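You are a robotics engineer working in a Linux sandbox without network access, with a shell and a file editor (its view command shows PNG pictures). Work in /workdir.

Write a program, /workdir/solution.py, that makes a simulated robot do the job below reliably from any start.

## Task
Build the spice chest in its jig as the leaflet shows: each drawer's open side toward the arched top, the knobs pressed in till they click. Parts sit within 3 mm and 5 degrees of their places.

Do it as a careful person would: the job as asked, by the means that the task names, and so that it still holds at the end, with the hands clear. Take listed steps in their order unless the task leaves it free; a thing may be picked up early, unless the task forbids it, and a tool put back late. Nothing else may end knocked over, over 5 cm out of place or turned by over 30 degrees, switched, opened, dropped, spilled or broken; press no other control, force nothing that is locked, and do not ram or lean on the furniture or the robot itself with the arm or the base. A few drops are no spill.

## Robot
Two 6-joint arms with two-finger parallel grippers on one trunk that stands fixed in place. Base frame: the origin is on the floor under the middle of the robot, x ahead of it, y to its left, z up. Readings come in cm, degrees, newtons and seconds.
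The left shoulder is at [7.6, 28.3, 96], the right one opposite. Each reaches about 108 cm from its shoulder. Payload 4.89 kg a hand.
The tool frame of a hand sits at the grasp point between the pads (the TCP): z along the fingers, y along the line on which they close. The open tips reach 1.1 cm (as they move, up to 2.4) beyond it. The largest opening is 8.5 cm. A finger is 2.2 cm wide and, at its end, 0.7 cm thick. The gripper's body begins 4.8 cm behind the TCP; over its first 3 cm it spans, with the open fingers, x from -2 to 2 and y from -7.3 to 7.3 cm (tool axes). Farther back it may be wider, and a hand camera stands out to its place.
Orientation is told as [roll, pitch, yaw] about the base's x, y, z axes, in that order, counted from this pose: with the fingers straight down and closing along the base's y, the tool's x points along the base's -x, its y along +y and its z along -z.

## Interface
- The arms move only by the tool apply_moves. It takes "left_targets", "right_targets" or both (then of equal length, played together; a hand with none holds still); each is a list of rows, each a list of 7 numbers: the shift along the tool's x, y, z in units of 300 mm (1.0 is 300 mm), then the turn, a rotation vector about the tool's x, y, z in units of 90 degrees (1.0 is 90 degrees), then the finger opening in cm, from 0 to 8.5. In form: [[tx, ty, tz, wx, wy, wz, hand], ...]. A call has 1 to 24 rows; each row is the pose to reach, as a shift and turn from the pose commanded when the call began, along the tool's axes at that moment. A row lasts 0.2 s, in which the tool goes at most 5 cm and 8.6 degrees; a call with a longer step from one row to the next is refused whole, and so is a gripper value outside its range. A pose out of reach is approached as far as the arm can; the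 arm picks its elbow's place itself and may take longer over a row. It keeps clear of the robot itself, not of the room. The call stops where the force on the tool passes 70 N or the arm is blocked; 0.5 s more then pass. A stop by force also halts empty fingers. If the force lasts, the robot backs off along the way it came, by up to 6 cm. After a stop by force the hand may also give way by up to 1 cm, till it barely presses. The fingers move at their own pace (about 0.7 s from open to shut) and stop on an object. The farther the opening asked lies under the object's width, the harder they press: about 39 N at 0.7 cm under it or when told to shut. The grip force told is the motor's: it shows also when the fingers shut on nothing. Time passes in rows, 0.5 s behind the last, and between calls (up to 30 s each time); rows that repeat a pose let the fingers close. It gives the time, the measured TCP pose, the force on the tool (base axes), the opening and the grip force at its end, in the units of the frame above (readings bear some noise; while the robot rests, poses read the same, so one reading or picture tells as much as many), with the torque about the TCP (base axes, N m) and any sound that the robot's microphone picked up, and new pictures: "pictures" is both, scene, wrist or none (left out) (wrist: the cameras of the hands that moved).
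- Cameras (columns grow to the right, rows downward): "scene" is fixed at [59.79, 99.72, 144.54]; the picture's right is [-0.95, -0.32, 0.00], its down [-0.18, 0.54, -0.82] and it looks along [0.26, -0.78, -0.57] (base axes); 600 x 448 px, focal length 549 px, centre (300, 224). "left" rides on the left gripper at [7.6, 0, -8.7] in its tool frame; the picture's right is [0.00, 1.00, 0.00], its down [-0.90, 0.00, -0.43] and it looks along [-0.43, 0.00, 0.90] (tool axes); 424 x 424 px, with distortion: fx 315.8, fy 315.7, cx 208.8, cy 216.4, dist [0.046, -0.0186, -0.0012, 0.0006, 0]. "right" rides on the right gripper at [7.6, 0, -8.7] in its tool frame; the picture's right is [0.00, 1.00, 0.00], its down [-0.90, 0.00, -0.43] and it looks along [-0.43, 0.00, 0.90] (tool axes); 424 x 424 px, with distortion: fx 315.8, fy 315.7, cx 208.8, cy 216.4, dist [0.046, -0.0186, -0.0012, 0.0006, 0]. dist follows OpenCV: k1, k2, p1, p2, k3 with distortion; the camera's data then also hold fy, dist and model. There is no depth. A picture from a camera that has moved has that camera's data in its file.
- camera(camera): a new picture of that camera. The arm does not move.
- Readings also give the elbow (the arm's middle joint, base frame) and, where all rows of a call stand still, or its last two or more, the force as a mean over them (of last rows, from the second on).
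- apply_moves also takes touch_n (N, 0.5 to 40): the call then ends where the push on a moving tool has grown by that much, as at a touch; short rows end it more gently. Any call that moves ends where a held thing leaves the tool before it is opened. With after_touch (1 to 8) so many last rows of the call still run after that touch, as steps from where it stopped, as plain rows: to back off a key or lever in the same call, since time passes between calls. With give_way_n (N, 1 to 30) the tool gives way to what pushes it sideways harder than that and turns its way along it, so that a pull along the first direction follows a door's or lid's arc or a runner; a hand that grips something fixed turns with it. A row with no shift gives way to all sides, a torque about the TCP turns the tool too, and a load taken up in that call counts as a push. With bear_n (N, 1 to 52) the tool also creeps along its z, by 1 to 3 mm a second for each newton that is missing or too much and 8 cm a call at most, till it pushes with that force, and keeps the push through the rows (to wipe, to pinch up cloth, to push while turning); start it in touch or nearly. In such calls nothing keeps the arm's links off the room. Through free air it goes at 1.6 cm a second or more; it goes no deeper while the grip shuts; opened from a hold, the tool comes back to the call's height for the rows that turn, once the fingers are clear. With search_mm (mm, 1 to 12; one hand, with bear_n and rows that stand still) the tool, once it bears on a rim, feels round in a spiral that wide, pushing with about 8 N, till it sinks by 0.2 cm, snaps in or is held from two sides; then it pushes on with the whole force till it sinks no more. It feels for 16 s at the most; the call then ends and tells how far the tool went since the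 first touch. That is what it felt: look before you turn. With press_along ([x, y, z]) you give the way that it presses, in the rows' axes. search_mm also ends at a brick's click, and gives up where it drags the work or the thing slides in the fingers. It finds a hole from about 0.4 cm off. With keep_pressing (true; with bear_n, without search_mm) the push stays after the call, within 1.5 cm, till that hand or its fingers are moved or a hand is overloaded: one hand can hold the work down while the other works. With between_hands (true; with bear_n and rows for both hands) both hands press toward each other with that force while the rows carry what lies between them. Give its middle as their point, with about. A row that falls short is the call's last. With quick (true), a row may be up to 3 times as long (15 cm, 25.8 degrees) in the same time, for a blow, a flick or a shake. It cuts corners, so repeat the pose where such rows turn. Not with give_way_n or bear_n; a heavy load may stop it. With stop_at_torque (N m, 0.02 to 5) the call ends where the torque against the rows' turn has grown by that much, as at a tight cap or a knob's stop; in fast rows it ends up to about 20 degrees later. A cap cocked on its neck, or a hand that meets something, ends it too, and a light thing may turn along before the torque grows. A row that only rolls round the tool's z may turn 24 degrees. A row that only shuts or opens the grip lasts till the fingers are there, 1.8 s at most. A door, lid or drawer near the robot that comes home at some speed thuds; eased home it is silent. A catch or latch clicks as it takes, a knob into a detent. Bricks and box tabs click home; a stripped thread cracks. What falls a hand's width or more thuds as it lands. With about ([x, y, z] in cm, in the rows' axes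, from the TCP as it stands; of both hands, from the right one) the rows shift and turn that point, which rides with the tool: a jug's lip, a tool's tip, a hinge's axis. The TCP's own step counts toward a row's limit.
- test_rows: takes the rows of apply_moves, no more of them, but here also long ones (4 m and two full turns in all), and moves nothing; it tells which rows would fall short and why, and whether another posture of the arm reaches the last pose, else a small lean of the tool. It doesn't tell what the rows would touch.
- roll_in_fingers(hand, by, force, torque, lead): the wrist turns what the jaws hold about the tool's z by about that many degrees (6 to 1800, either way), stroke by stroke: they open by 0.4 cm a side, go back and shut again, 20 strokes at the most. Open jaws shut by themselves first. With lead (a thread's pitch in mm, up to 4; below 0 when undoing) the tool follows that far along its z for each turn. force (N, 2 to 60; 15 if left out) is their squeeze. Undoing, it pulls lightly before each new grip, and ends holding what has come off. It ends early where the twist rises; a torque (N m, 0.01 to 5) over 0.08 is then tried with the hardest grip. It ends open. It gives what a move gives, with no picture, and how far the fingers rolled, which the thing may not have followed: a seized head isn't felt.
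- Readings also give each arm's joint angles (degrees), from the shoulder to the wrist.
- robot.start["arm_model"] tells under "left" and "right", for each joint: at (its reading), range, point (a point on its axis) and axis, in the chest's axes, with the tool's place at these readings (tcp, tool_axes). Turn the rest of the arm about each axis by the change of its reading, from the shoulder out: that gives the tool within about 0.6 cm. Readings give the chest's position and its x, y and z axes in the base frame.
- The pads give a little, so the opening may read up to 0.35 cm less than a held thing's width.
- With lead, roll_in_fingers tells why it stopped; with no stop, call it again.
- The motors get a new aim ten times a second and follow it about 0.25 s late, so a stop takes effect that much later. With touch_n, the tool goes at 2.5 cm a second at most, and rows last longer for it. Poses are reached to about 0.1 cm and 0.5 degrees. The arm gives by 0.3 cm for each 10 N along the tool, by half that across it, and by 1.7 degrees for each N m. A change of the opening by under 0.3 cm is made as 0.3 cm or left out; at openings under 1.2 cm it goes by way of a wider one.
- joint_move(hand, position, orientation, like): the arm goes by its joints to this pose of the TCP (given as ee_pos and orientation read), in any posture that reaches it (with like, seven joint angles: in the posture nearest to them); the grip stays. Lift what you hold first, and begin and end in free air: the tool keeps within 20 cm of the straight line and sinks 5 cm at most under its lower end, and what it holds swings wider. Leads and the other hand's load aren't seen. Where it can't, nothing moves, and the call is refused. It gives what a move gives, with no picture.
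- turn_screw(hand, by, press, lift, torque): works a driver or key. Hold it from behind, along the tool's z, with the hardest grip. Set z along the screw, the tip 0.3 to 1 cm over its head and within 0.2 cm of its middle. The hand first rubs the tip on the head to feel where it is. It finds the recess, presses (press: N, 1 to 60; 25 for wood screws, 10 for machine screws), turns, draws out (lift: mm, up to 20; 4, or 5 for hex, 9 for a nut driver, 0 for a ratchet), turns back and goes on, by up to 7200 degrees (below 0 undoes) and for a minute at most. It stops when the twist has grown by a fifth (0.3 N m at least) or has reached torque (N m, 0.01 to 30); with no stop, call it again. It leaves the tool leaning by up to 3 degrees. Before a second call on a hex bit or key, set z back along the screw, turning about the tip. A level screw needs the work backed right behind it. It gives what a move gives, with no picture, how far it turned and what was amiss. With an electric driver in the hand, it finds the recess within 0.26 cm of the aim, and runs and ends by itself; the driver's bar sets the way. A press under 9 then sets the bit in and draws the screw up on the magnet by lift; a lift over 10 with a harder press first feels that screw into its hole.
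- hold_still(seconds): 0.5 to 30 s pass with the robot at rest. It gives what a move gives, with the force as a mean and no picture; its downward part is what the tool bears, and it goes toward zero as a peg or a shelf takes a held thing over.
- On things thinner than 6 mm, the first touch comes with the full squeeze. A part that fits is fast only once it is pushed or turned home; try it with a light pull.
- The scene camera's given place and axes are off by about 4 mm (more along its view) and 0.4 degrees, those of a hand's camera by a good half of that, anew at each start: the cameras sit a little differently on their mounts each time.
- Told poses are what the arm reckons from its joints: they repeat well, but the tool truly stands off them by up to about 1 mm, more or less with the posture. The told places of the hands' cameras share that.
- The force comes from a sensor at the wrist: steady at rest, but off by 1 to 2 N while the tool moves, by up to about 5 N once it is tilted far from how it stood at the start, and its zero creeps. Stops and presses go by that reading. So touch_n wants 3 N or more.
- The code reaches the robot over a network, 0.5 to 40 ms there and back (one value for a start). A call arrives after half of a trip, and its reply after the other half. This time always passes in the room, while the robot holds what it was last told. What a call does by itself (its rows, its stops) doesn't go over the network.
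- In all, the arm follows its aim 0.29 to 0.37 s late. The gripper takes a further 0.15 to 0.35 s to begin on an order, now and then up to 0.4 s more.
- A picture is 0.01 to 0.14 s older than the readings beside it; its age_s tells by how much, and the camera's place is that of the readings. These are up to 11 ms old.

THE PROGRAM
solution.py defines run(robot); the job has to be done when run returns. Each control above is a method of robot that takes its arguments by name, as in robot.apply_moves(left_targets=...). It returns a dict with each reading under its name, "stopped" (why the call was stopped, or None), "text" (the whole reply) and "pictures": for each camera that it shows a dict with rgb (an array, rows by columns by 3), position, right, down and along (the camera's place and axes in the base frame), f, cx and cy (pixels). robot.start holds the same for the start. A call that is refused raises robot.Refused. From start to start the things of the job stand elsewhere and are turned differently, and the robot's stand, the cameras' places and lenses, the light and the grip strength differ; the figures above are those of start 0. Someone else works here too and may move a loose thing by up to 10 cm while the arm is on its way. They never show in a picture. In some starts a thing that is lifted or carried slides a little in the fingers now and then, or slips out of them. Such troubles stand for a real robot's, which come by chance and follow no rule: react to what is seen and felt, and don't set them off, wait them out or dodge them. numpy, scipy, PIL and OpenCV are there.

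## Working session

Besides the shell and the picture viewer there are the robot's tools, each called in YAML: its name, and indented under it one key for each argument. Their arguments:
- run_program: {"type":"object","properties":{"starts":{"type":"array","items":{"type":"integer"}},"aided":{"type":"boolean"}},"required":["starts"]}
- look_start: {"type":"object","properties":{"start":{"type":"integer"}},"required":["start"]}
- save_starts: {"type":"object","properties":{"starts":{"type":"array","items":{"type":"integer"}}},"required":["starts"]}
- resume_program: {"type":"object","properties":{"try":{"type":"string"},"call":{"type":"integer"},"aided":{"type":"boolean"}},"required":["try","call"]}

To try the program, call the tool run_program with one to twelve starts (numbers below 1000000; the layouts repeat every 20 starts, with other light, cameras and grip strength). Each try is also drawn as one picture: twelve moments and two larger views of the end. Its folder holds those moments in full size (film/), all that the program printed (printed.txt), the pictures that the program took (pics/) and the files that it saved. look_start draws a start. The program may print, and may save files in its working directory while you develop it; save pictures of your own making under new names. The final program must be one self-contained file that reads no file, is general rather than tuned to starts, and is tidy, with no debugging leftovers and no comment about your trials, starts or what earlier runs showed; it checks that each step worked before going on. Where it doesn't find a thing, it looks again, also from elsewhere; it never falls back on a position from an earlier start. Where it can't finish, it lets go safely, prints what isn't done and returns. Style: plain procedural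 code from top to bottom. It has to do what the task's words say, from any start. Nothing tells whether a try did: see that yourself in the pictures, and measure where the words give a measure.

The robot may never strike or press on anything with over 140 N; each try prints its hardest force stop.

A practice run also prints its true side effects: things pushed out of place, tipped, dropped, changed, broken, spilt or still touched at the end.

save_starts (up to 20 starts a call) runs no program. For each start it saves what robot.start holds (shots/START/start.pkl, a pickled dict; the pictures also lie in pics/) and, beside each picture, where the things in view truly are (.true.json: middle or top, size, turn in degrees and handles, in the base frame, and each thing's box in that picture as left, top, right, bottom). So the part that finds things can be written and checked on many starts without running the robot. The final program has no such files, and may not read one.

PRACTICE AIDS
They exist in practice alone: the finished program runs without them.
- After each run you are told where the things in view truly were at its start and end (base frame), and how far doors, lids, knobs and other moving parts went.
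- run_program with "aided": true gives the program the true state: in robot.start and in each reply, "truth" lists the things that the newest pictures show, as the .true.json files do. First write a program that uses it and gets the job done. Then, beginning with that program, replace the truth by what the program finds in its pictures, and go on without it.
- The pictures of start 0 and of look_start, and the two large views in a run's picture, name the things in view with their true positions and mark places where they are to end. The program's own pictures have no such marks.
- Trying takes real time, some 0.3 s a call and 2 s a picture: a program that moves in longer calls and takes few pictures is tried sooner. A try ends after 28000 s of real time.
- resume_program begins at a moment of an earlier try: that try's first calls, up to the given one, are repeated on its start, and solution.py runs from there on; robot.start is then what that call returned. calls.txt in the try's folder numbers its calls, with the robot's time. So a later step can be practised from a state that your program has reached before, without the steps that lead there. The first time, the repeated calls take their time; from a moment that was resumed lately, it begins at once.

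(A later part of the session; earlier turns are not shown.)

```bash
cd /workdir; ls; ls dev; wc -l dev/*.py; cat dev/p1_core.py dev/p2_vision.py
```

```text
dev
pics
runs
shots
solution.py
start0
base0.py
dbg.py
ex1.py
ex2.py
ex3.py
ex4.py
ex5.py
m1.py
m2.py
mont.py
off.py
p1_core.py
p2_vision.py
p3_fit.py
p4_parts.py
p5_plan.py
p6_survey.py
   37 dev/base0.py
   19 dev/dbg.py
   21 dev/ex1.py
   33 dev/ex2.py
   23 dev/ex3.py
   22 dev/ex4.py
    6 dev/ex5.py
   23 dev/m1.py
   24 dev/m2.py
   12 dev/mont.py
  109 dev/off.py
  199 dev/p1_core.py
   55 dev/p2_vision.py
  153 dev/p3_fit.py
   86 dev/p4_parts.py
  162 dev/p5_plan.py
  180 dev/p6_survey.py
 1164 total
import itertools

import cv2
import numpy as np
from scipy.spatial.transform import Rotation

# Units are cm, degrees and newtons. A pose is a 4 x 4 matrix in the base frame.

# ---------------------------------------------------------------- poses

X, Y, Z = np.eye(3)
DOWN = np.diag([-1.0, 1.0, -1.0, 1.0])
S = {}


class Trouble(Exception):
    """A step that cannot be carried out as things stand."""


def unit(v):
    return np.asarray(v, float) / np.linalg.norm(v)


def shift(x=0.0, y=0.0, z=0.0):
    pose = np.eye(4)
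    pose[:3, 3] = x, y, z
    return pose


def turn(axis, degrees=1.0):
    pose = np.eye(4)
    pose[:3, :3] = Rotation.from_rotvec(np.asarray(axis, float) * degrees, degrees=True).as_matrix()
    return pose


def inverse(pose):
    back = np.eye(4)
    back[:3, :3] = pose[:3, :3].T
    back[:3, 3] = -pose[:3, :3].T @ pose[:3, 3]
    return back


def carry(pose, points):
    return np.asarray(points, float) @ pose[:3, :3].T + pose[:3, 3]


def rotvec(pose):
    return Rotation.from_matrix(pose[:3, :3]).as_rotvec(degrees=True)


def heading(pose):
    return np.degrees(np.arctan2(pose[1, 0], pose[0, 0]))


def wrap(degrees):
    return (degrees + 180.0) % 360.0 - 180.0


def apart(a, b):
    """Distance and angle between two poses."""
    return np.linalg.norm(a[:3, 3] - b[:3, 3]), np.linalg.norm(rotvec(inverse(a) @ b))


def lifted(pose, height):
    return shift(z=height) @ pose


# ---------------------------------------------------------------- arm kinematics

UPPER_ARM, FOREARM, WRIST_SIDE, WRIST_OUT, TOOL_LENGTH = 42.5, 39.2, 13.4, 10.0, 24.2
INWARD = {"left": -1.0, "right": 1.0}
OTHER = {"left": "right", "right": "left"}


def joints_of(hand, tool, least_bend=12.0):
    """Joint angles (swing, shoulder, elbow, pitch, side lean, spin) for a tool pose, or None."""
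    along = tool[:3, 2]
    wrist = tool[:3, 3] - TOOL_LENGTH * along - S["shoulder"][hand]
    far = np.hypot(wrist[0], wrist[1])
    if far < 25.0:
        return None
    swing = np.arctan2(wrist[1], wrist[0]) - np.arcsin(INWARD[hand] * WRIST_SIDE / far)
    out = np.array([np.cos(swing), np.sin(swing), 0.0])
    side = np.array([-out[1], out[0], 0.0])
    pitch = np.arctan2(along @ out, -along[2])
    lean = np.arcsin(np.clip(along @ side, -1, 1))
    axis = np.cos(pitch) * out + np.sin(pitch) * Z
    a, b = wrist @ out - WRIST_OUT * np.cos(pitch), wrist[2] - WRIST_OUT * np.sin(pitch)
    cosine = (a * a + b * b - UPPER_ARM ** 2 - FOREARM ** 2) / (2 * UPPER_ARM * FOREARM)
    if not -0.85 < cosine < np.cos(np.radians(least_bend)):
        return None
    elbow = np.arccos(cosine)
    shoulder = np.arctan2(a, b) - np.arctan2(FOREARM * np.sin(elbow), UPPER_ARM + FOREARM * cosine)
    spin = np.arctan2(-(tool[:3, 1] @ axis), -(tool[:3, 0] @ axis))
    joints = np.degrees([swing, shoulder, elbow, pitch, lean, spin])
    return joints if abs(joints[4]) < 68.0 and abs(joints[5]) < 172.0 else None


def arm_points(hand, joints):
    """The tool pose and the arm's joint centres for these joint angles."""
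    swing, shoulder, elbow, pitch, lean, spin = np.radians(joints)
    out = np.array([np.cos(swing), np.sin(swing), 0.0])
    side = np.array([-out[1], out[0], 0.0])
    knee = S["shoulder"][hand] + UPPER_ARM * (np.sin(shoulder) * out + np.cos(shoulder) * Z)
    end = knee + FOREARM * (np.sin(shoulder + elbow) * out + np.cos(shoulder + elbow) * Z)
    axis = np.cos(pitch) * out + np.sin(pitch) * Z
    first = end + INWARD[hand] * WRIST_SIDE * side
    wrist = first + WRIST_OUT * axis
    along = np.cos(lean) * (np.sin(pitch) * out - np.cos(pitch) * Z) + np.sin(lean) * side
    across = np.cross(axis, along)
    tool = np.eye(4)
    tool[:3, 0] = -np.cos(spin) * axis - np.sin(spin) * across
    tool[:3, 1] = np.cos(spin) * across - np.sin(spin) * axis
    tool[:3, 2] = along
    tool[:3, 3] = wrist + TOOL_LENGTH * along
    return tool, (knee, end, first, wrist)


# ---------------------------------------------------------------- moving

def begin(robot):
    S.update(robot=robot, reading=robot.start, command={}, grip={}, shoulder={}, fixtures={}, things=[], placed={},
             held={hand: None for hand in OTHER}, mount={name: np.eye(4) for name in (*OTHER, "scene")})
    for hand in OTHER:
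        S["shoulder"][hand] = np.add(robot.start["chest position"], robot.start["arm_model"][hand]["point"][0])
        S["command"][hand] = tool_pose(hand)
        S["grip"][hand] = min(8.5, robot.start[hand + "_grip_width"])


def tool_pose(hand):
    pose = shift(*S["reading"][hand + "_ee_pos"])
    pose[:3, :3] = Rotation.from_euler("xyz", S["reading"][hand + "_orientation"], degrees=True).as_matrix()
    return pose @ DOWN


def opening(hand):
    return S["reading"][hand + "_grip_width"]


def force(hand):
    return np.array(S["reading"].get(hand + "_mean force") or S["reading"][hand + "_wrist_force"], float)


def play(hand, poses, **options):
    """Runs the tool through the poses, one to a row. Returns why it was stopped, or None."""
    for first in range(0, len(poses), 24):
        part = poses[first:first + 24]
        steps = [inverse(S["command"][hand]) @ pose for pose in part]
        rows = [[*(step[:3, 3] / 30.0), *(rotvec(step) / 90.0), S["grip"][hand]] for step in steps]
        S["reading"] = S["robot"].apply_moves(**{hand + "_targets": np.array(rows).tolist()}, **options)
        if S["reading"]["stopped"] or "bear_n" in options or "give_way_n" in options:
            S["command"][hand] = tool_pose(hand)
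            return S["reading"]["stopped"]
        S["command"][hand] = part[-1]
    return None


def line(start, goal, step=3.0):
    """Poses along the straight way between two poses."""
    distance, angle = apart(start, goal)
    count = max(1, int(np.ceil(max(distance / step, angle / 7.0))))
    spin = rotvec(inverse(start) @ goal)
    poses = []
    for part in np.arange(1, count + 1) / count:
        pose = start @ turn(spin, part)
        pose[:3, 3] = start[:3, 3] + part * (goal[:3, 3] - start[:3, 3])
        poses.append(pose)
    return poses


def sweep(hand, start, goal, step=4.0):
    """Poses along the way on which all joints turn evenly, eased at both ends; None if out of reach."""
    first, last = joints_of(hand, start, 0.0), joints_of(hand, goal, 0.0)
    if first is None or last is None:
        return None
    parts = np.linspace(0, 1, 13)
    probes = [arm_points(hand, first + part * (last - first))[0] for part in parts]
    need = max(max(d / step, a / 7.5) for d, a in map(apart, probes, probes[1:])) * 12
    speeds = np.array([0.35, 0.7] + [1.0] * max(0, int(np.ceil(need - 2.1))) + [0.7, 0.35])
    parts = np.cumsum(speeds) / speeds.sum()
    return [arm_points(hand, first + part * (last - first))[0] for part in parts[:-1]] + [goal]


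def settle(hand, poses, **options):
    """Plays a way through free air, lets the arm come to rest and takes its pose as read."""
    stopped = play(hand, poses + poses[-1:] * 2, **options)
    if not stopped and max(np.divide(apart(tool_pose(hand), poses[-1]), (0.25, 0.6))) > 1:
        stopped = play(hand, poses[-1:] * 4)
    if max(np.divide(apart(tool_pose(hand), poses[-1]), (0.4, 1.0))) < 1:
        S["command"][hand] = tool_pose(hand)
    return stopped


def set_grip(hand, width):
    S["grip"][hand] = float(np.clip(width, 0.0, 8.5))
    play(hand, [S["command"][hand]] * 3)
    return opening(hand)


# ---------------------------------------------------------------- cameras

def make_view(name, picture):
    """A picture with its lens and its camera's told pose (x right, y down, z along the view)."""
    told = shift(*picture["position"])
    told[:3, :3] = Rotation.from_matrix(np.array([picture[k] for k in ("right", "down", "along")]).T).as_matrix()
    return {"name": name, "rgb": np.asarray(picture["rgb"], np.float32), "told": told, "nudge": np.eye(4),
            "lens": np.array([[picture["f"], 0, picture["cx"] - 0.5],
                              [0, picture.get("fy", picture["f"]), picture["cy"] - 0.5], [0, 0, 1.0]]),
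            "dist": np.array(picture.get("dist", np.zeros(5)), float), "blockers": []}


def camera_pose(view):
    return view["told"] @ view["nudge"] @ S["mount"][view["name"]]


def to_pixels(view, local):
    """Pixel places of points that are given in the camera's own axes."""
    depth = np.maximum(local[..., 2], 1e-3)
    x, y = np.clip(local[..., 0] / depth, -1.6, 1.6), np.clip(local[..., 1] / depth, -1.6, 1.6)
    k1, k2, p1, p2, k3 = view["dist"]
    r2 = x * x + y * y
    bend = 1 + r2 * (k1 + r2 * (k2 + r2 * k3))
    u = x * bend + 2 * p1 * x * y + p2 * (r2 + 2 * x * x)
    v = y * bend + p1 * (r2 + 2 * y * y) + 2 * p2 * x * y
    lens = view["lens"]
    return np.stack([lens[0, 0] * u + lens[0, 2], lens[1, 1] * v + lens[1, 2]], -1)


def project(view, points):
    return to_pixels(view, carry(inverse(camera_pose(view)), points))


def rays(view, pixels):
    flat = cv2.undistortPoints(np.asarray(pixels, float).reshape(-1, 1, 2), view["lens"], view["dist"]).reshape(-1, 2)
    return np.c_[flat, np.ones(len(flat))] @ camera_pose(view)[:3, :3].T


def on_level(view, pixels, height):
    """Where the pixels' rays meet a level plane."""
    origin, ways = camera_pose(view)[:3, 3], rays(view, pixels)
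    return origin + ways * ((height - origin[2]) / np.minimum(ways[:, 2], -1e-3))[:, None]


def sample(image, pixels):
    pixels = np.asarray(pixels, np.float32)
    x = np.clip(pixels[..., 0], 0, image.shape[1] - 1.001)
    y = np.clip(pixels[..., 1], 0, image.shape[0] - 1.001)
    i, j = y.astype(int), x.astype(int)
    a, b = y - i, x - j
    if image.ndim == 3:
        a, b = a[..., None], b[..., None]
    return (image[i, j] * (1 - b) + image[i, j + 1] * b) * (1 - a) + (image[i + 1, j] * (1 - b) + image[i + 1, j + 1] * b) * a
```

```bash
cd /workdir; cat dev/p3_fit.py dev/p4_parts.py
```

```text
# ---------------------------------------------------------------- fitting shapes to pictures

BRIGHT, REDDER, DEEPER, EITHER, UNUSED = (0.5, 0.3, 0.2), (1.0, -0.7, -0.1), (0.5, -1.0, 0.0), (0.0,) * 3, (np.nan,) * 3


def box(low, high, pose=np.eye(4)):
    """A box as (pose of its middle, half sizes)."""
    low, high = np.minimum(low, high).astype(float), np.maximum(low, high).astype(float)
    return pose @ shift(*(low + high) / 2), (high - low) / 2


def tip_reach(width):
    """How far the finger tips stand beyond the TCP at this opening."""
    return np.sqrt(5.715 ** 2 - (width / 2 - 0.6) ** 2) - 3.3


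def hand_boxes(tool, width):
    tip = tip_reach(width)
    boxes = [box((-2.0, -7.3, -7.8), (2.0, 7.3, -4.8), tool), box((-4.2, -4.2, -28.0), (4.2, 4.2, -7.8), tool)]
    for side in (1, -1):
        boxes.append(box((-1.15, side * width / 2, tip - 4.0), (1.15, side * (width / 2 + 0.8), tip), tool))
        boxes.append(box((-1.5, side * (width / 2 + 0.5), -4.8), (1.5, side * (width / 2 + 2.6), tip - 2.2), tool))
    return boxes


def hidden(origin, points, boxes, margin):
    """Which points are screened from the origin by one of the boxes."""
    screened = np.zeros(len(points), bool)
    for pose, half in boxes:
        back = inverse(pose)
        start = carry(back, origin)
        way = carry(back, points) - start
        way[np.abs(way) < 1e-9] = 1e-9
        a, b = (-half - margin - start) / way, (half + margin - start) / way
        enter, leave = np.minimum(a, b).max(1), np.maximum(a, b).min(1)
        screened |= (enter < leave) & (enter < 1) & (leave > 0)
    return screened


def rim(corners, normal, crease, outline, gap=0.3, closed=True):
    """Points along a face's outline, which runs counterclockwise round its material.

    Each row holds the point, the edge's direction, the face's normal and two sets of colour weights under
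    which the face is the brighter side: one for where the adjoining face shows, one for where it does not.
    """
    corners = np.asarray(corners, float)
    rows = []
    for a, b in list(zip(corners, np.roll(corners, -1, 0)))[:None if closed else -1]:
        length = np.linalg.norm(b - a)
        inset = min(0.15, length * 0.35)
        for at in np.linspace(inset, length - inset, max(2, int(length / gap) + 1)):
            rows.append([*(a + (b - a) * at / length), *((b - a) / length), *normal, *crease, *outline])
    return np.array(rows)


def oblong(x0, x1, y0, y1, z):
    return [(x0, y0, z), (x1, y0, z), (x1, y1, z), (x0, y1, z)]


def find_edges(view, body, others, reach):
    """Looks across each visible outline point for its edge in the picture."""
    pose, edges = body["pose"], body["edges"]
    camera = camera_pose(view)
    points, along, normal = carry(pose, edges[:, :3]), edges[:, 3:6] @ pose[:3, :3].T, edges[:, 6:9] @ pose[:3, :3].T
    sight = camera[:3, 3] - points
    sight /= np.linalg.norm(sight, axis=1)[:, None]
    pixels = project(view, points)
    size = np.array(view["rgb"].shape[1::-1])
    colours = np.where(((sight * np.cross(along, normal)).sum(1) > 0)[:, None], edges[:, 9:12], edges[:, 12:15])
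    index = np.flatnonzero(~np.isnan(colours[:, 0]) & ((sight * normal).sum(1) > 0.15) & (-sight @ camera[:3, 2] > 0.5)
                           & (np.abs((sight * along).sum(1)) < 0.97) & np.all((pixels > 4) & (pixels < size - 5), 1))
    index = index[~hidden(camera[:3, 3], points[index], [(pose @ p, h) for p, h in body["boxes"]], -0.04)]
    screens = view["blockers"] + [(other["pose"] @ p, h) for other in others for p, h in other["boxes"]]
    index = index[~hidden(camera[:3, 3], points[index], screens, body.get("margin", 0.08))]
    if not len(index):
        return index, np.zeros((0, 2)), np.zeros((0, 2)), np.zeros(0)
    points, along, normal, pixels = points[index], along[index], normal[index], pixels[index]
    tangent = project(view, points + 0.02 * along) - pixels
    tangent /= np.linalg.norm(tangent, axis=1)[:, None]
    across = tangent[:, ::-1] * (1, -1)
    across *= np.sign(((project(view, points + 0.02 * np.cross(normal, along)) - pixels) * across).sum(1))[:, None]
    offsets = np.arange(-reach - 2.5, reach + 2.51, 0.5)
    spots = pixels[:, None] + offsets[None, :, None] * across[:, None]
    profile = sum(sample(view["rgb"], spots + side * tangent[:, None]) for side in (-1.2, 0, 1.2)) / 3
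    slope = (profile[:, 3:-1] - profile[:, 1:-3]) * 0.6 + (profile[:, 4:] - profile[:, :-4]) * 0.3
    colour = colours[index]
    strength = np.where(colour.any(1)[:, None], (slope * colour[:, None]).sum(2), np.linalg.norm(slope, axis=2) * 0.6)
    offsets = offsets[2:-2]
    peak = (strength[:, 1:-1] >= strength[:, :-2]) & (strength[:, 1:-1] > strength[:, 2:])
    best = 1 + np.argmax(peak * np.sqrt(np.maximum(strength[:, 1:-1], 0)) / (1 + (offsets[1:-1] / reach) ** 2), 1)
    rows = np.arange(len(best))
    low, top, high = (strength[rows, best + k] for k in (-1, 0, 1))
    at = offsets[best] + 0.25 * np.clip((high - low) / np.maximum(2 * top - low - high, 1e-6), -1, 1)
    weight = peak[rows, best - 1] * np.clip((top - 4.0) / 12.0, 0, 1)
    return index, pixels + at[:, None] * across, across, weight


def twist(step):
    return shift(*step[:3]) @ turn(np.degrees(step[3:]))


def untwist(pose):
    return np.r_[pose[:3, 3], np.radians(rotvec(pose))]


def spread(x, y, z, roll, pitch, yaw):
    return np.maximum([x, y, z, *np.radians([roll, pitch, yaw])], 1e-6)


def fit(views, bodies, reaches, loose=0.3, mounts=()):
    """Moves the bodies, and a little the cameras, till the bodies' outlines lie on the pictures' edges.

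    A body's "spread" says how far it may stray, in its own axes, from where it was at first. Each body
    gets a "score": the share of its visible outline that has found an edge close by.
    """
    blocks = [(body, "pose", body["pose"], body["spread"]) for body in bodies]
    blocks += [(view, "nudge", np.eye(4), loose * spread(0.1, 0.1, 0.1, 0.15, 0.15, 0.15)) for view in views]
    blocks += [(S["mount"], name, np.eye(4), spread(0.25, 0.25, 0.3, 0.3, 0.3, 0.3)) for name in mounts]
    for reach in reaches:
        found = [(v, b, find_edges(view, body, [o for o in bodies if o is not body], reach))
                 for v, view in enumerate(views) for b, body in enumerate(bodies) if len(body["edges"])]
        for _ in range(3):
            weights = np.concatenate([block[3] ** -2 for block in blocks])
            matrix = np.diag(weights)
            pull = -weights * np.concatenate([untwist(inverse(first) @ owner[key]) for owner, key, first, _ in blocks])
            tally = np.zeros((len(bodies), 2))
            for v, b, (index, targets, across, weight) in found:
                if not len(index):
                    continue
                view, body = views[v], bodies[b]
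                relative = inverse(camera_pose(view)) @ body["pose"]
                own = body["edges"][index, :3]
                local = carry(relative, own)
                pixels = to_pixels(view, local)
                miss = ((targets - pixels) * across).sum(1)
                gradient = np.stack([((to_pixels(view, local + 1e-3 * e) - pixels) * across).sum(1) * 1e3 for e in np.eye(3)], 1)
                turned = gradient @ relative[:3, :3]
                by_camera = -np.c_[gradient, np.cross(local, gradient)]
                parts = [(b, np.c_[turned, np.cross(own, turned)]), (len(bodies) + v, by_camera)]
                if view["name"] in mounts:
                    parts.append((len(bodies) + len(views) + mounts.index(view["name"]), by_camera))
                columns = np.concatenate([np.arange(6) + 6 * k for k, _ in parts])
                jacobian = np.hstack([part for _, part in parts])
                trust = 2.0 * weight / (1 + (miss / max(0.35, 0.3 * reach)) ** 2) ** 2 / max(1.0, reach / 2) ** 2
                matrix[np.ix_(columns, columns)] += jacobian.T @ (jacobian * trust[:, None])
                pull[columns] += jacobian.T @ (miss * trust)
                tally[b] += ((np.abs(miss) < 0.8) & (weight > 0.1)).sum(), len(index)
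            for (owner, key, _, _), step in zip(blocks, np.linalg.solve(matrix, pull).reshape(-1, 6)):
                owner[key] = owner[key] @ twist(step)
    for body, (good, count) in zip(bodies, tally):
        body["score"], body["seen"] = good / max(count, 1), count


# ---------------------------------------------------------------- the kit's shapes

# A board's origin is the middle of its top edge: x along it, z up, its slots toward +y.
# For each kind: half length, half thickness, height.
BOARDS = {"side": (7.075, 0.485, 7.9), "end": (11.12, 0.5, 7.2), "shelf": (11.12, 0.4, 7.2), "divider": (5.55, 0.4, 7.2)}
RACK_ORDER = ("divider", "side", "divider", "side", "end", "shelf", "end")
RACK_PITCH, RACK_FLOOR, RACK_HEIGHT = 3.9, 0.8, 2.3
SIDE_Y, END_X, DIVIDER_Y, CHEST_HEIGHT, BACK_TOP = 11.65, 5.8, 3.85, 7.2, 2.4
TENON, NOTCH = 0.48, 0.435
# A drawer's origin is the middle of its front, which faces up; its open side is toward +y.
DRAWER = np.array([3.4, 2.4, 7.2])
# A knob's origin is the middle of its head, with the peg toward -z. Its outline as (z, radius):
KNOB = np.array([(-2.5, 0.25), (-2.38, 0.37), (-1.6, 0.37), (-1.599, 0.62), (-1.2, 0.5), (-0.7, 0.5),
                 (-0.4, 1.0), (0.4, 1.0), (0.7, 0.58)])
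FREE = spread(1.0, 1.0, 1.0, 10.0, 10.0, 10.0)
STANDING = spread(0.5, 0.5, 0.05, 0.2, 0.2, 4.0)
SEATED = spread(0.06, 0.06, 0.02, 0.3, 0.1, 0.4)


def circle(x, y, z, radius, corners=14):
    """A hole's outline."""
    angles = -np.arange(corners) * 2 * np.pi / corners
    return np.c_[x + radius * np.cos(angles), y + radius * np.sin(angles), np.full(corners, z)]


def back_board(pose):
    """The arched back; its origin is the middle of its upper face, with x toward the arch."""
    outline = rim(oblong(-7.9, 7.9, -12.95, 12.95, 0), Z, UNUSED, DEEPER)
    edges = [outline[(outline[:, 0] < 7.89) | (np.abs(outline[:, 1]) > 8.6)]]
    for y in (SIDE_Y, -SIDE_Y):
        edges.append(rim(oblong(-7.14, 7.14, y - 0.54, y + 0.54, 0)[::-1], Z, BRIGHT, BRIGHT, 0.25))
    return {"kind": "back", "pose": pose, "edges": np.vstack(edges), "spread": STANDING,
            "boxes": [box((-7.9, -12.95, -1.5), (7.9, 12.95, -0.15))]}


def board(kind, pose, against=REDDER):
    length, half, height = BOARDS[kind]
    slots = {"side": [(END_X, 0.39, 0.475, 0.5), (0, 0.29, 0.375, 0.5), (-END_X, 0.39, 0.475, 0.5)],
             "end": [(DIVIDER_Y, NOTCH, NOTCH, 0.3), (-DIVIDER_Y, NOTCH, NOTCH, 0.3)]}.get(kind, [])
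    spans = [(-length, length)]
    notches = {"shelf": [(DIVIDER_Y, 0.0), (-DIVIDER_Y, 0.0)], "divider": [(0.0, -height)]}.get(kind, [])
    if kind == "shelf":
        spans = [(-length, -DIVIDER_Y - NOTCH), (NOTCH - DIVIDER_Y, DIVIDER_Y - NOTCH), (DIVIDER_Y + NOTCH, length)]
    edges = []
    for x0, x1 in spans:
        top = oblong(x0, x1, -half, half, 0)
        for x, mouth, root, depth in slots:
            top[-1:-1] = [(x + mouth, half, 0), (x + root, half - depth, 0), (x - root, half - depth, 0), (x - mouth, half, 0)]
        edges.append(rim(top, Z, BRIGHT, against, 0.25))
    edges = np.vstack(edges)
    reach = length + (TENON if length > 10 else 0)
    if reach > length:
        edges = edges[np.abs(edges[:, 0]) < length - 0.01]
        for end in (1, -1):
            tail = [(end * length, end * (0.15 - half), 0), (end * reach, end * (0.07 - half), 0),
                    (end * reach, end * (half - 0.07), 0), (end * length, end * (half - 0.15), 0)]
            edges = np.vstack([edges, rim(tail, Z, BRIGHT, against, 0.2, closed=False)])
    faces = []
    for side in (1, -1):
        y, out = side * half, side * (half - 0.07 if reach > length else half)
        lines = [[(side * length, y, -height), (-side * length, y, -height)],
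                 [(side * reach, out, 0), (side * reach, out, -height)], [(-side * reach, out, -height), (-side * reach, out, 0)]]
        gaps = [(x, NOTCH, z, -height / 2) for x, z in notches] + [(x, mouth, 0, -height) for x, mouth, _, _ in slots if side > 0]
        for x, width, z0, z1 in gaps:
            high, low = max(z0, z1), min(z0, z1)
            lines += [[(x + side * width, y, low), (x + side * width, y, high)], [(x - side * width, y, high), (x - side * width, y, low)]]
        faces += [rim(ends, side * Y, EITHER, EITHER, 0.35, closed=False) for ends in lines]
    solid = half - (slots[0][3] if slots else 0)
    cuts = sorted([-length, length] + [x + side * mouth for x, mouth, _, _ in slots for side in (1, -1)])
    boxes = [box((x0, -half, -height), (x1, half, 0)) for x0, x1 in (zip(cuts[::2], cuts[1::2]) if slots else spans)]
    boxes += [box((-length, -half, -height), (length, solid, 0 if slots else -height / 2))]
    return {"kind": kind, "pose": pose, "edges": np.vstack([edges] + faces), "boxes": boxes, "spread": STANDING,
            "hull": box((-reach, -half, -height), (reach, half, 0))}


def drawer(pose):
    x, y, height = DRAWER
    edges = [rim(oblong(-x, x, -y, y, 0), Z, BRIGHT, BRIGHT, 0.25), rim(circle(0, 0, 0, 0.4), Z, BRIGHT, BRIGHT)]
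    for normal, wide in ((X, y), (-X, y), (Y, x), (-Y, x)):
        middle, along = normal * DRAWER, np.cross(Z, normal) * wide
        corners = [middle - along, middle - along - height * Z, middle + along - height * Z, middle + along]
        edges.append(rim(corners, normal, EITHER, EITHER, 0.4, closed=False))
    hull = box((-x, -y, -height), (x, y, 0))
    return {"kind": "drawer", "pose": pose, "edges": np.vstack(edges), "boxes": [hull], "hull": hull, "spread": STANDING}
```

```bash
cd /workdir; cat dev/p5_plan.py dev/p6_survey.py
```

```text
# ---------------------------------------------------------------- keeping clear

def hand_balls(width):
    """Balls (x, y, z, radius) that wrap the gripper, in its own axes."""
    tip, pad = tip_reach(width), width / 2
    finger = [(x, pad + 0.35, tip - 0.35, 0.35) for x in (-0.7, 0, 0.7)]
    finger += [(x, pad + 0.65, tip - back, 0.65) for x in (-0.5, 0.5) for back in (1.2, 2.0, 2.8, 3.6)]
    finger += [(x, pad + 1.6, tip - 5.2, 1.5) for x in (-0.6, 0.6)]
    finger += [(0, (pad + 2.3) * (1 - part) + 6.0 * part, (tip - 5.2) * (1 - part) - 8.0 * part, 1.7) for part in (0.3, 0.65, 1)]
    balls = finger + [(x, -y, z, r) for x, y, z, r in finger] + [(0, y, -7.0, 2.4) for y in (-2.5, 0, 2.5)]
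    balls += [(x, y, -11.4, 2.0) for x, y, _ in circle(0, 0, 0, 2.3, 6)]
    balls += [(8.2, 0, -10.0, 2.4), (5.5, 0, -11.5, 1.3), (-4.4, 0, -9.6, 2.3), (-4.4, 0, -11.5, 2.3)]
    return np.array(balls + [(0, 0, z, 4.6) for z in (-14.5, -18.0, -21.0, -24.2, -27.0)])


def arm_balls(hand, tool, width, least_bend=0.0):
    joints = joints_of(hand, tool, least_bend)
    if joints is None:
        return None
    knee, end, first, wrist = arm_points(hand, joints)[1]
    links = [knee + (end - knee) * part for part in np.linspace(0, 1, 9)]
    links += [end + (first - end) * part for part in (-0.15, 0.35, 0.7)]
    links += [first + (wrist - first) * part for part in (-0.3, 0.1, 0.5)]
    balls = hand_balls(width)
    return np.vstack([np.c_[carry(tool, balls[:, :3]), balls[:, 3]], np.c_[links, np.full(len(links), 5.2)]])


def hull_of(thing):
    return thing["pose"] @ thing["hull"][0], thing["hull"][1]


def obstacles(hand, skip=()):
    """What this arm has to keep clear of: boxes, and the balls of the other arm."""
    skip = [*skip, S["held"][hand]]
    boxes = [b for name, b in S["fixtures"].items() if not any(name == s for s in skip if isinstance(s, str))]
    boxes += [hull_of(thing) for thing in S["things"] if not any(thing is s for s in skip)]
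    other = arm_balls(OTHER[hand], S["command"][OTHER[hand]], S["grip"][OTHER[hand]])
    return np.array([inverse(pose) for pose, _ in boxes]), np.array([half for _, half in boxes]), other


def box_gaps(points, backs, halves):
    """The distance of each point from the nearest box, negative inside it."""
    over = np.abs(points @ backs[:, :3, :3].transpose(0, 2, 1) + backs[:, None, :3, 3]) - halves[:, None]
    return (np.linalg.norm(np.maximum(over, 0), axis=2) + np.minimum(over.max(2), 0)).min(0)


def clearance(hand, tool, width, room, load=None, least_bend=0.0, ignore_other=False):
    """The arm's least distance from anything in this pose; far below zero where it is out of reach."""
    balls = arm_balls(hand, tool, width, least_bend)
    if balls is None:
        return -99.0
    if load is not None:
        balls = np.vstack([balls, np.c_[carry(tool, load), np.zeros(len(load))]])
    backs, halves, other = room
    least = (box_gaps(balls[:, :3], backs, halves) - balls[:, 3]).min()
    if other is not None and not ignore_other:
        gaps = np.linalg.norm(balls[:, None, :3] - other[:, :3], axis=2) - balls[:, 3:] - other[:, 3]
        least = min(least, gaps.min() - 2.5)
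    return least


def load_points(hand):
    """Points over what the hand holds, in the tool's axes."""
    part = S["held"][hand]
    if part is None:
        return None
    middle, half = part["hull"]
    grid = itertools.product(*[np.linspace(-h, h, max(2, int(h * 1.2) + 1)) for h in half])
    return carry(inverse(part["grasp"]) @ middle, list(grid))


def drawn_back(hand, pose, height):
    """The pose raised by that much, and brought in toward the shoulder as far as the reach demands."""
    inward = unit((S["shoulder"][hand] - pose[:3, 3]) * (1, 1, 0))
    for back in np.arange(0, 12.0, 0.5):
        raised = shift(*(inward * back + height * Z)) @ pose
        if joints_of(hand, raised, 14.0) is not None:
            return raised
    return pose


def way_to(hand, goal):
    start, room, load, width = S["command"][hand], obstacles(hand), load_points(hand), S["grip"][hand]
    need = min(0.5, *(clearance(hand, pose, width, room, load) - 0.05 for pose in (start, goal)))
    if clearance(hand, goal, width, room, load) < -0.3:
        return None
    top = max(start[2, 3], goal[2, 3])
    routes = [[]]
    for height in (0, 3, 7, 12, 18, 25):
        ups = [drawn_back(hand, pose, top + height - pose[2, 3]) for pose in (start, goal)]
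        routes += [ups[:1], ups[1:], ups]
    routes += [[drawn_back(hand, start, height), rest_pose(hand, 62.0, 35.0), drawn_back(hand, goal, height)] for height in (6, 14)]
    for route in routes:
        stops = [start] + [pose for pose in route if min(apart(pose, start)[0], apart(pose, goal)[0]) > 0.5] + [goal]
        legs = [sweep(hand, a, b) for a, b in zip(stops, stops[1:])]
        if all(leg is not None for leg in legs):
            poses = sum(legs, [])
            if all(clearance(hand, pose, width, room, load) >= need for pose in poses):
                return poses
    return None


def rest_pose(hand, x=52.0, y=50.0):
    return shift(x, -INWARD[hand] * y, 104.0) @ DOWN


def travel(hand, goal):
    """Brings the hand to the pose through free air; the other arm gives way if it has to."""
    way = way_to(hand, goal)
    if way is None and S["held"][OTHER[hand]] is None:
        retreat = way_to(OTHER[hand], rest_pose(OTHER[hand]))
        if retreat is not None:
            settle(OTHER[hand], retreat)
            way = way_to(hand, goal)
    if way is None:
        raise Trouble(f"the {hand} arm has no free way")
    stopped = settle(hand, way)
    if stopped or apart(tool_pose(hand), goal)[0] > 1.0:
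        raise Trouble(f"the {hand} arm stopped on its way: {stopped}")


# ---------------------------------------------------------------- looking

LENS = shift(7.55, 0.0, -8.73) @ turn(Y, -25.47) @ turn(Z, 90.0)


def look(name):
    picture = S["robot"].camera(camera=name)["pictures"][name]
    view = make_view(name, picture)
    for hand in OTHER:
        view["blockers"] += hand_boxes(tool_pose(hand), opening(hand))
    keep(view, picture)  #DBG
    return view


def eye_pose(target, distance, yaw, tilt, roll=0.0):
    """The tool pose whose camera looks at the target, leaning from straight down by tilt toward yaw."""
    stance = turn(Z, yaw) @ turn(X, roll) @ turn(Y, 25.47 - tilt) @ DOWN
    camera = stance @ LENS
    return shift(*(np.asarray(target) - camera[:3, 2] * distance - camera[:3, 3])) @ stance


def look_at(hand, target, distance, yaws, tilts, rolls=(0,), ignore_other=True):
    """A picture of the target from the first of these viewpoints that the arm can take, or None."""
    room = obstacles(hand)
    for further, roll, tilt, yaw in itertools.product((0, 4, 9), rolls, tilts, yaws):
        tool = eye_pose(target, distance + further, yaw, tilt, roll)
        if clearance(hand, tool, S["grip"][hand], room, None, 20.0, ignore_other) > 1.0:
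            try:
                travel(hand, tool)
            except Trouble:
                continue
            return look(hand)
    return None


def bearing(hand, point):
    """The direction from the shoulder to a point."""
    way = np.asarray(point)[:2] - S["shoulder"][hand][:2]
    return np.degrees(np.arctan2(way[1], way[0]))


# ---------------------------------------------------------------- finding the jig, the rack and the leaflet

BENCH = 74.0
MAP_STEP, MAP_X, MAP_Y = 0.25, (54.0, 122.0), (-72.0, 76.0)


def map_points(height):
    xs, ys = np.arange(*MAP_X, MAP_STEP), np.arange(*MAP_Y, MAP_STEP)
    return np.stack([*np.meshgrid(xs, ys, indexing="ij"), np.full((len(xs), len(ys)), height)], -1)


def visible(view, points):
    pixels = project(view, points)
    camera = camera_pose(view)
    inside = np.all((pixels > 2) & (pixels < np.array(view["rgb"].shape[1::-1]) - 3), -1)
    inside &= (points - camera[:3, 3]) @ camera[:3, 2] > 2.0
    inside[inside] = ~hidden(camera[:3, 3], points[inside], view["blockers"], 0.15)
    return inside, pixels


def tints(view):
    """The picture's colours as multiples of the bench top's colour."""
    if "tints" not in view:
        rgb = cv2.GaussianBlur(view["rgb"], (0, 0), 0.7) + 4.0
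        coarse = rgb[::4, ::4].reshape(-1, 3)
        rows, columns = np.mgrid[0:rgb.shape[0]:4, 0:rgb.shape[1]:4]
        spots = on_level(view, np.c_[columns.ravel(), rows.ravel()], BENCH)
        plain = (spots[:, 0] > 60) & (spots[:, 0] < 118) & (coarse[:, 1] > 75)
        plain &= (coarse[:, 0] < coarse[:, 1] * 1.02) & (coarse[:, 0] < coarse[:, 2] * 1.1)
        if plain.sum() > 600:
            S["bench colour", view["name"]] = np.median(coarse[plain], 0)
        view["tints"] = rgb / S.get(("bench colour", view["name"]), np.array([150.0, 160.0, 160.0]))
    return view["tints"]


def is_wood(view):
    tint = tints(view)
    return (tint[..., 0] > 1.55 * tint[..., 1]) & (tint[..., 0] > 0.95)


def level_map(views, masks, height):
    """How much the pictures agree that a level plane shows a colour: from -1 to 1, and 0 where unseen."""
    points = map_points(height)
    total, count = np.zeros(points.shape[:2], np.float32), np.zeros(points.shape[:2], np.float32)
    for view, mask in zip(views, masks):
        seen, pixels = visible(view, points)
        total += seen * (2 * sample(mask.astype(np.float32), pixels) - 1).astype(np.float32)
        count += seen
    return total / np.maximum(count, 1)


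def best_match(level, pattern, reach, yaws):
    """The place and turn at which a pattern (a function of x and y) agrees best with a level map."""
    steps = np.arange(-reach, reach + 0.01, MAP_STEP)
    grid = np.stack(np.meshgrid(steps, steps, indexing="ij"), -1)
    best = (-1.0, None)
    for yaw in yaws:
        local = grid @ turn(Z, yaw)[:2, :2]
        kernel = pattern(local[..., 0], local[..., 1]).astype(np.float32)
        _, score, _, (j, i) = cv2.minMaxLoc(cv2.filter2D(level, -1, kernel / np.abs(kernel).sum(), borderType=cv2.BORDER_CONSTANT))
        if score > best[0]:
            best = score, shift(MAP_X[0] + i * MAP_STEP, MAP_Y[0] + j * MAP_STEP) @ turn(Z, yaw)
    return best


def back_pattern(x, y):
    inside = ((np.abs(x) < 7.9) & (np.abs(y) < 12.95)) | (((x - 7.9) / 4.2) ** 2 + (y / 8.0) ** 2 < 1)
    return np.where(inside, 1.0, -2.0 * ((np.abs(x - 1) < 11.5) & (np.abs(y) < 15.0)))


def rack_pattern(x, y):
    pattern = np.zeros_like(x)
    for slot, kind in enumerate(RACK_ORDER):
        off, beyond = np.abs(x - (slot - 3) * RACK_PITCH), np.abs(y) - BOARDS[kind][0]
        pattern += np.where((off < 0.5) & (beyond < 0), 1.0, -0.4 * ((off < RACK_PITCH / 2) & (beyond < 3)))
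    return pattern


def find_jig_and_rack():
    """Looks over the bench from above till both show."""
    views = []
    for y, yaw in ((8, -15), (38, 0), (-12, -30), (55, 10), (22, 30)):
        view = look_at("left", (85.0, y, 78.0), 46.0, (yaw,), (25, 35, 45))
        views += [view] if view else []
        if len(views) < 2:
            continue
        masks = [is_wood(view) for view in views]
        jig_score, jig = best_match(level_map(views, masks, BENCH + BACK_TOP), back_pattern, 19.0, range(-180, 180, 4))
        level = level_map(views, masks, BENCH + RACK_FLOOR + 7.4)
        level[np.linalg.norm(map_points(0)[..., :2] - jig[:2, 3], axis=2) < 14] = 0
        rack_score, rack = best_match(level, rack_pattern, 20.0, range(-90, 90, 2))
        dbg("survey", jig_score, jig[:2, 3], heading(jig), rack_score, rack[:2, 3], heading(rack))  #DBG
        if jig_score > 0.6 and rack_score > 0.35:
            return views, lifted(jig, BENCH + BACK_TOP), lifted(rack, BENCH)
    raise Trouble("the jig and the rack were not found")


def find_leaflet(views, jig):
    """The leaflet leans back behind the jig; its place is where a white sheet best explains the pictures."""
    across, up = np.meshgrid(np.arange(-24, 24.1, 1.0), np.arange(-2.5, 33, 1.0))
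    inside = (np.abs(across) < 21) & (up > 0) & (up < 30)
    sheet = np.c_[up.ravel() * 0.5, across.ravel(), 0.7 + up.ravel() * 0.866]
    weights = np.where(inside, 1.0, -2.0).ravel()
    whites = [((tints(view).min(2) > 1.05) & (tints(view)[..., 0] < 1.25 * tints(view)[..., 2])).astype(np.float32) for view in views]

    def agreement(pose):
        total = 0.0
        for view, white in zip(views, whites):
            seen, pixels = visible(view, carry(pose, sheet))
            total += (seen * weights * (2 * sample(white, pixels) - 1)).sum()
        return total

    pose = lifted(jig, -BACK_TOP) @ shift(20.0)
    for size in (4.0, 4.0, 2.0, 2.0, 1.0, 1.0, 0.5):
        moves = [shift(*(size * way)) for way in (0 * X, X, -X, Y, -Y)] + [turn(Z, size), turn(Z, -size)]
        pose = max((pose @ move for move in moves), key=agreement)
    dbg("leaflet", (inverse(jig) @ pose)[:3, 3], heading(pose), agreement(pose))  #DBG
    S["fixtures"]["leaflet"] = box((-0.5, -22.0, -1.0), (9.0, 22.0, 31.0), pose @ shift(z=0.7) @ turn(Y, 30.0))


def calibrate(hand, back, views):
    """Learns how a hand's camera truly sits, from the back board seen with the wrist turned several ways."""
    middle = back["pose"][:3, 3]
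    toward = bearing(hand, middle)
    for turned, distance in ((-85, 28), (-30, 24), (25, 30), (85, 28)):
        view = look_at(hand, middle, distance, (toward + turned,), (25, 35, 45, 55), (0, 20 * np.sign(-turned), 35 * np.sign(-turned)))
        views += [view] if view else []
    fit(views, [back], (12, 10, 8, 6, 5, 4, 3, 2, 2, 1.5), mounts=tuple(sorted({view["name"] for view in views})))
    dbg("calibrate", hand, len(views), back["pose"][:3, 3], rotvec(back["pose"]), back["score"], S["mount"][hand][:3, 3], rotvec(S["mount"][hand]))  #DBG
    return back["score"] > 0.8


def stand_boards(views, rack):
    """Fits the boards to the rack's pictures, each with its slots toward the side that fits better."""
    boards = [board(kind, rack @ shift((slot - 3) * RACK_PITCH, 0, RACK_FLOOR + BOARDS[kind][2]) @ turn(Z, 90))
              for slot, kind in enumerate(RACK_ORDER)]
    fit(views, boards, (6, 4, 3, 2))
    for part in boards:
        if part["kind"] in ("side", "end"):
            others = [dict(other, edges=[]) for other in boards if other is not part]
            trials = [board(part["kind"], part["pose"] @ turn(Z, flip)) for flip in (0, 180)]
            for trial in trials:
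                fit(views, [trial] + others, (3, 2, 1.5))
            dbg("facing", part["kind"], [(t["score"], t["seen"]) for t in trials])  #DBG
            part.update(max(trials, key=lambda trial: trial["score"]))
    fit(views, boards, (3, 2, 1.5))
    dbg("boards", np.array([b["score"] for b in boards]))  #DBG
    return boards


def survey():
    S["fixtures"].update(bench=box((59.5, -130, 0), (200, 130, BENCH)), unseen=box((59.5, -130, 0), (200, 130, BENCH + 11)),
                         leaflet=box((104, -130, 0), (200, 130, BENCH + 28)))
    views, jig, rack = find_jig_and_rack()
    back = back_board(jig)
    back["spread"] = spread(1.0, 1.0, 0.1, 0.1, 0.1, 3.0)
    fit(views, [back], (8, 6, 4, 3), loose=3.0)
    S["fixtures"].update(unseen=box((59.5, -130, 0), (200, 130, BENCH + 9)),
                         jig=box((-10.6, -16.0, -BACK_TOP), (12.5, 16.0, -1.5), back["pose"]),
                         back=box((-9.4, -14.4, -BACK_TOP), (12.2, 14.4, 0), back["pose"]))
    front = look_at("left", carry(back["pose"], (24, 0, 8)), 52.0, (0, -20), (48,))
    find_leaflet(views + ([front] if front else []), back["pose"])
    for view in views:
        view["nudge"] = np.eye(4)
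    for hand in ("left", "right"):
        if not calibrate(hand, back, views) and not calibrate(hand, back, views):
            raise Trouble("the cameras do not agree on the back board")
    travel("right", rest_pose("right"))
    back["spread"] = spread(0.01, 0.01, 0.01, 0.01, 0.01, 0.03)
    S["back"] = back
    middle = carry(rack, (0, 0, 8))
    views = [look_at("left", middle, 30.0, (heading(rack) + turned,), (25, 35), (0, -np.sign(turned) * 15)) for turned in (-90, 0)]
    boards = stand_boards([view for view in views if view], rack)
    if min(part["score"] for part in boards) < 0.6:
        raise Trouble("the boards in the rack were not made out")
    S["things"] += boards
    rack[:2, 3] = boards[3]["pose"][:2, 3]
    S["fixtures"]["rack"] = box((-14.2, -5.2, 0), (14.2, 5.2, RACK_HEIGHT), rack)
```

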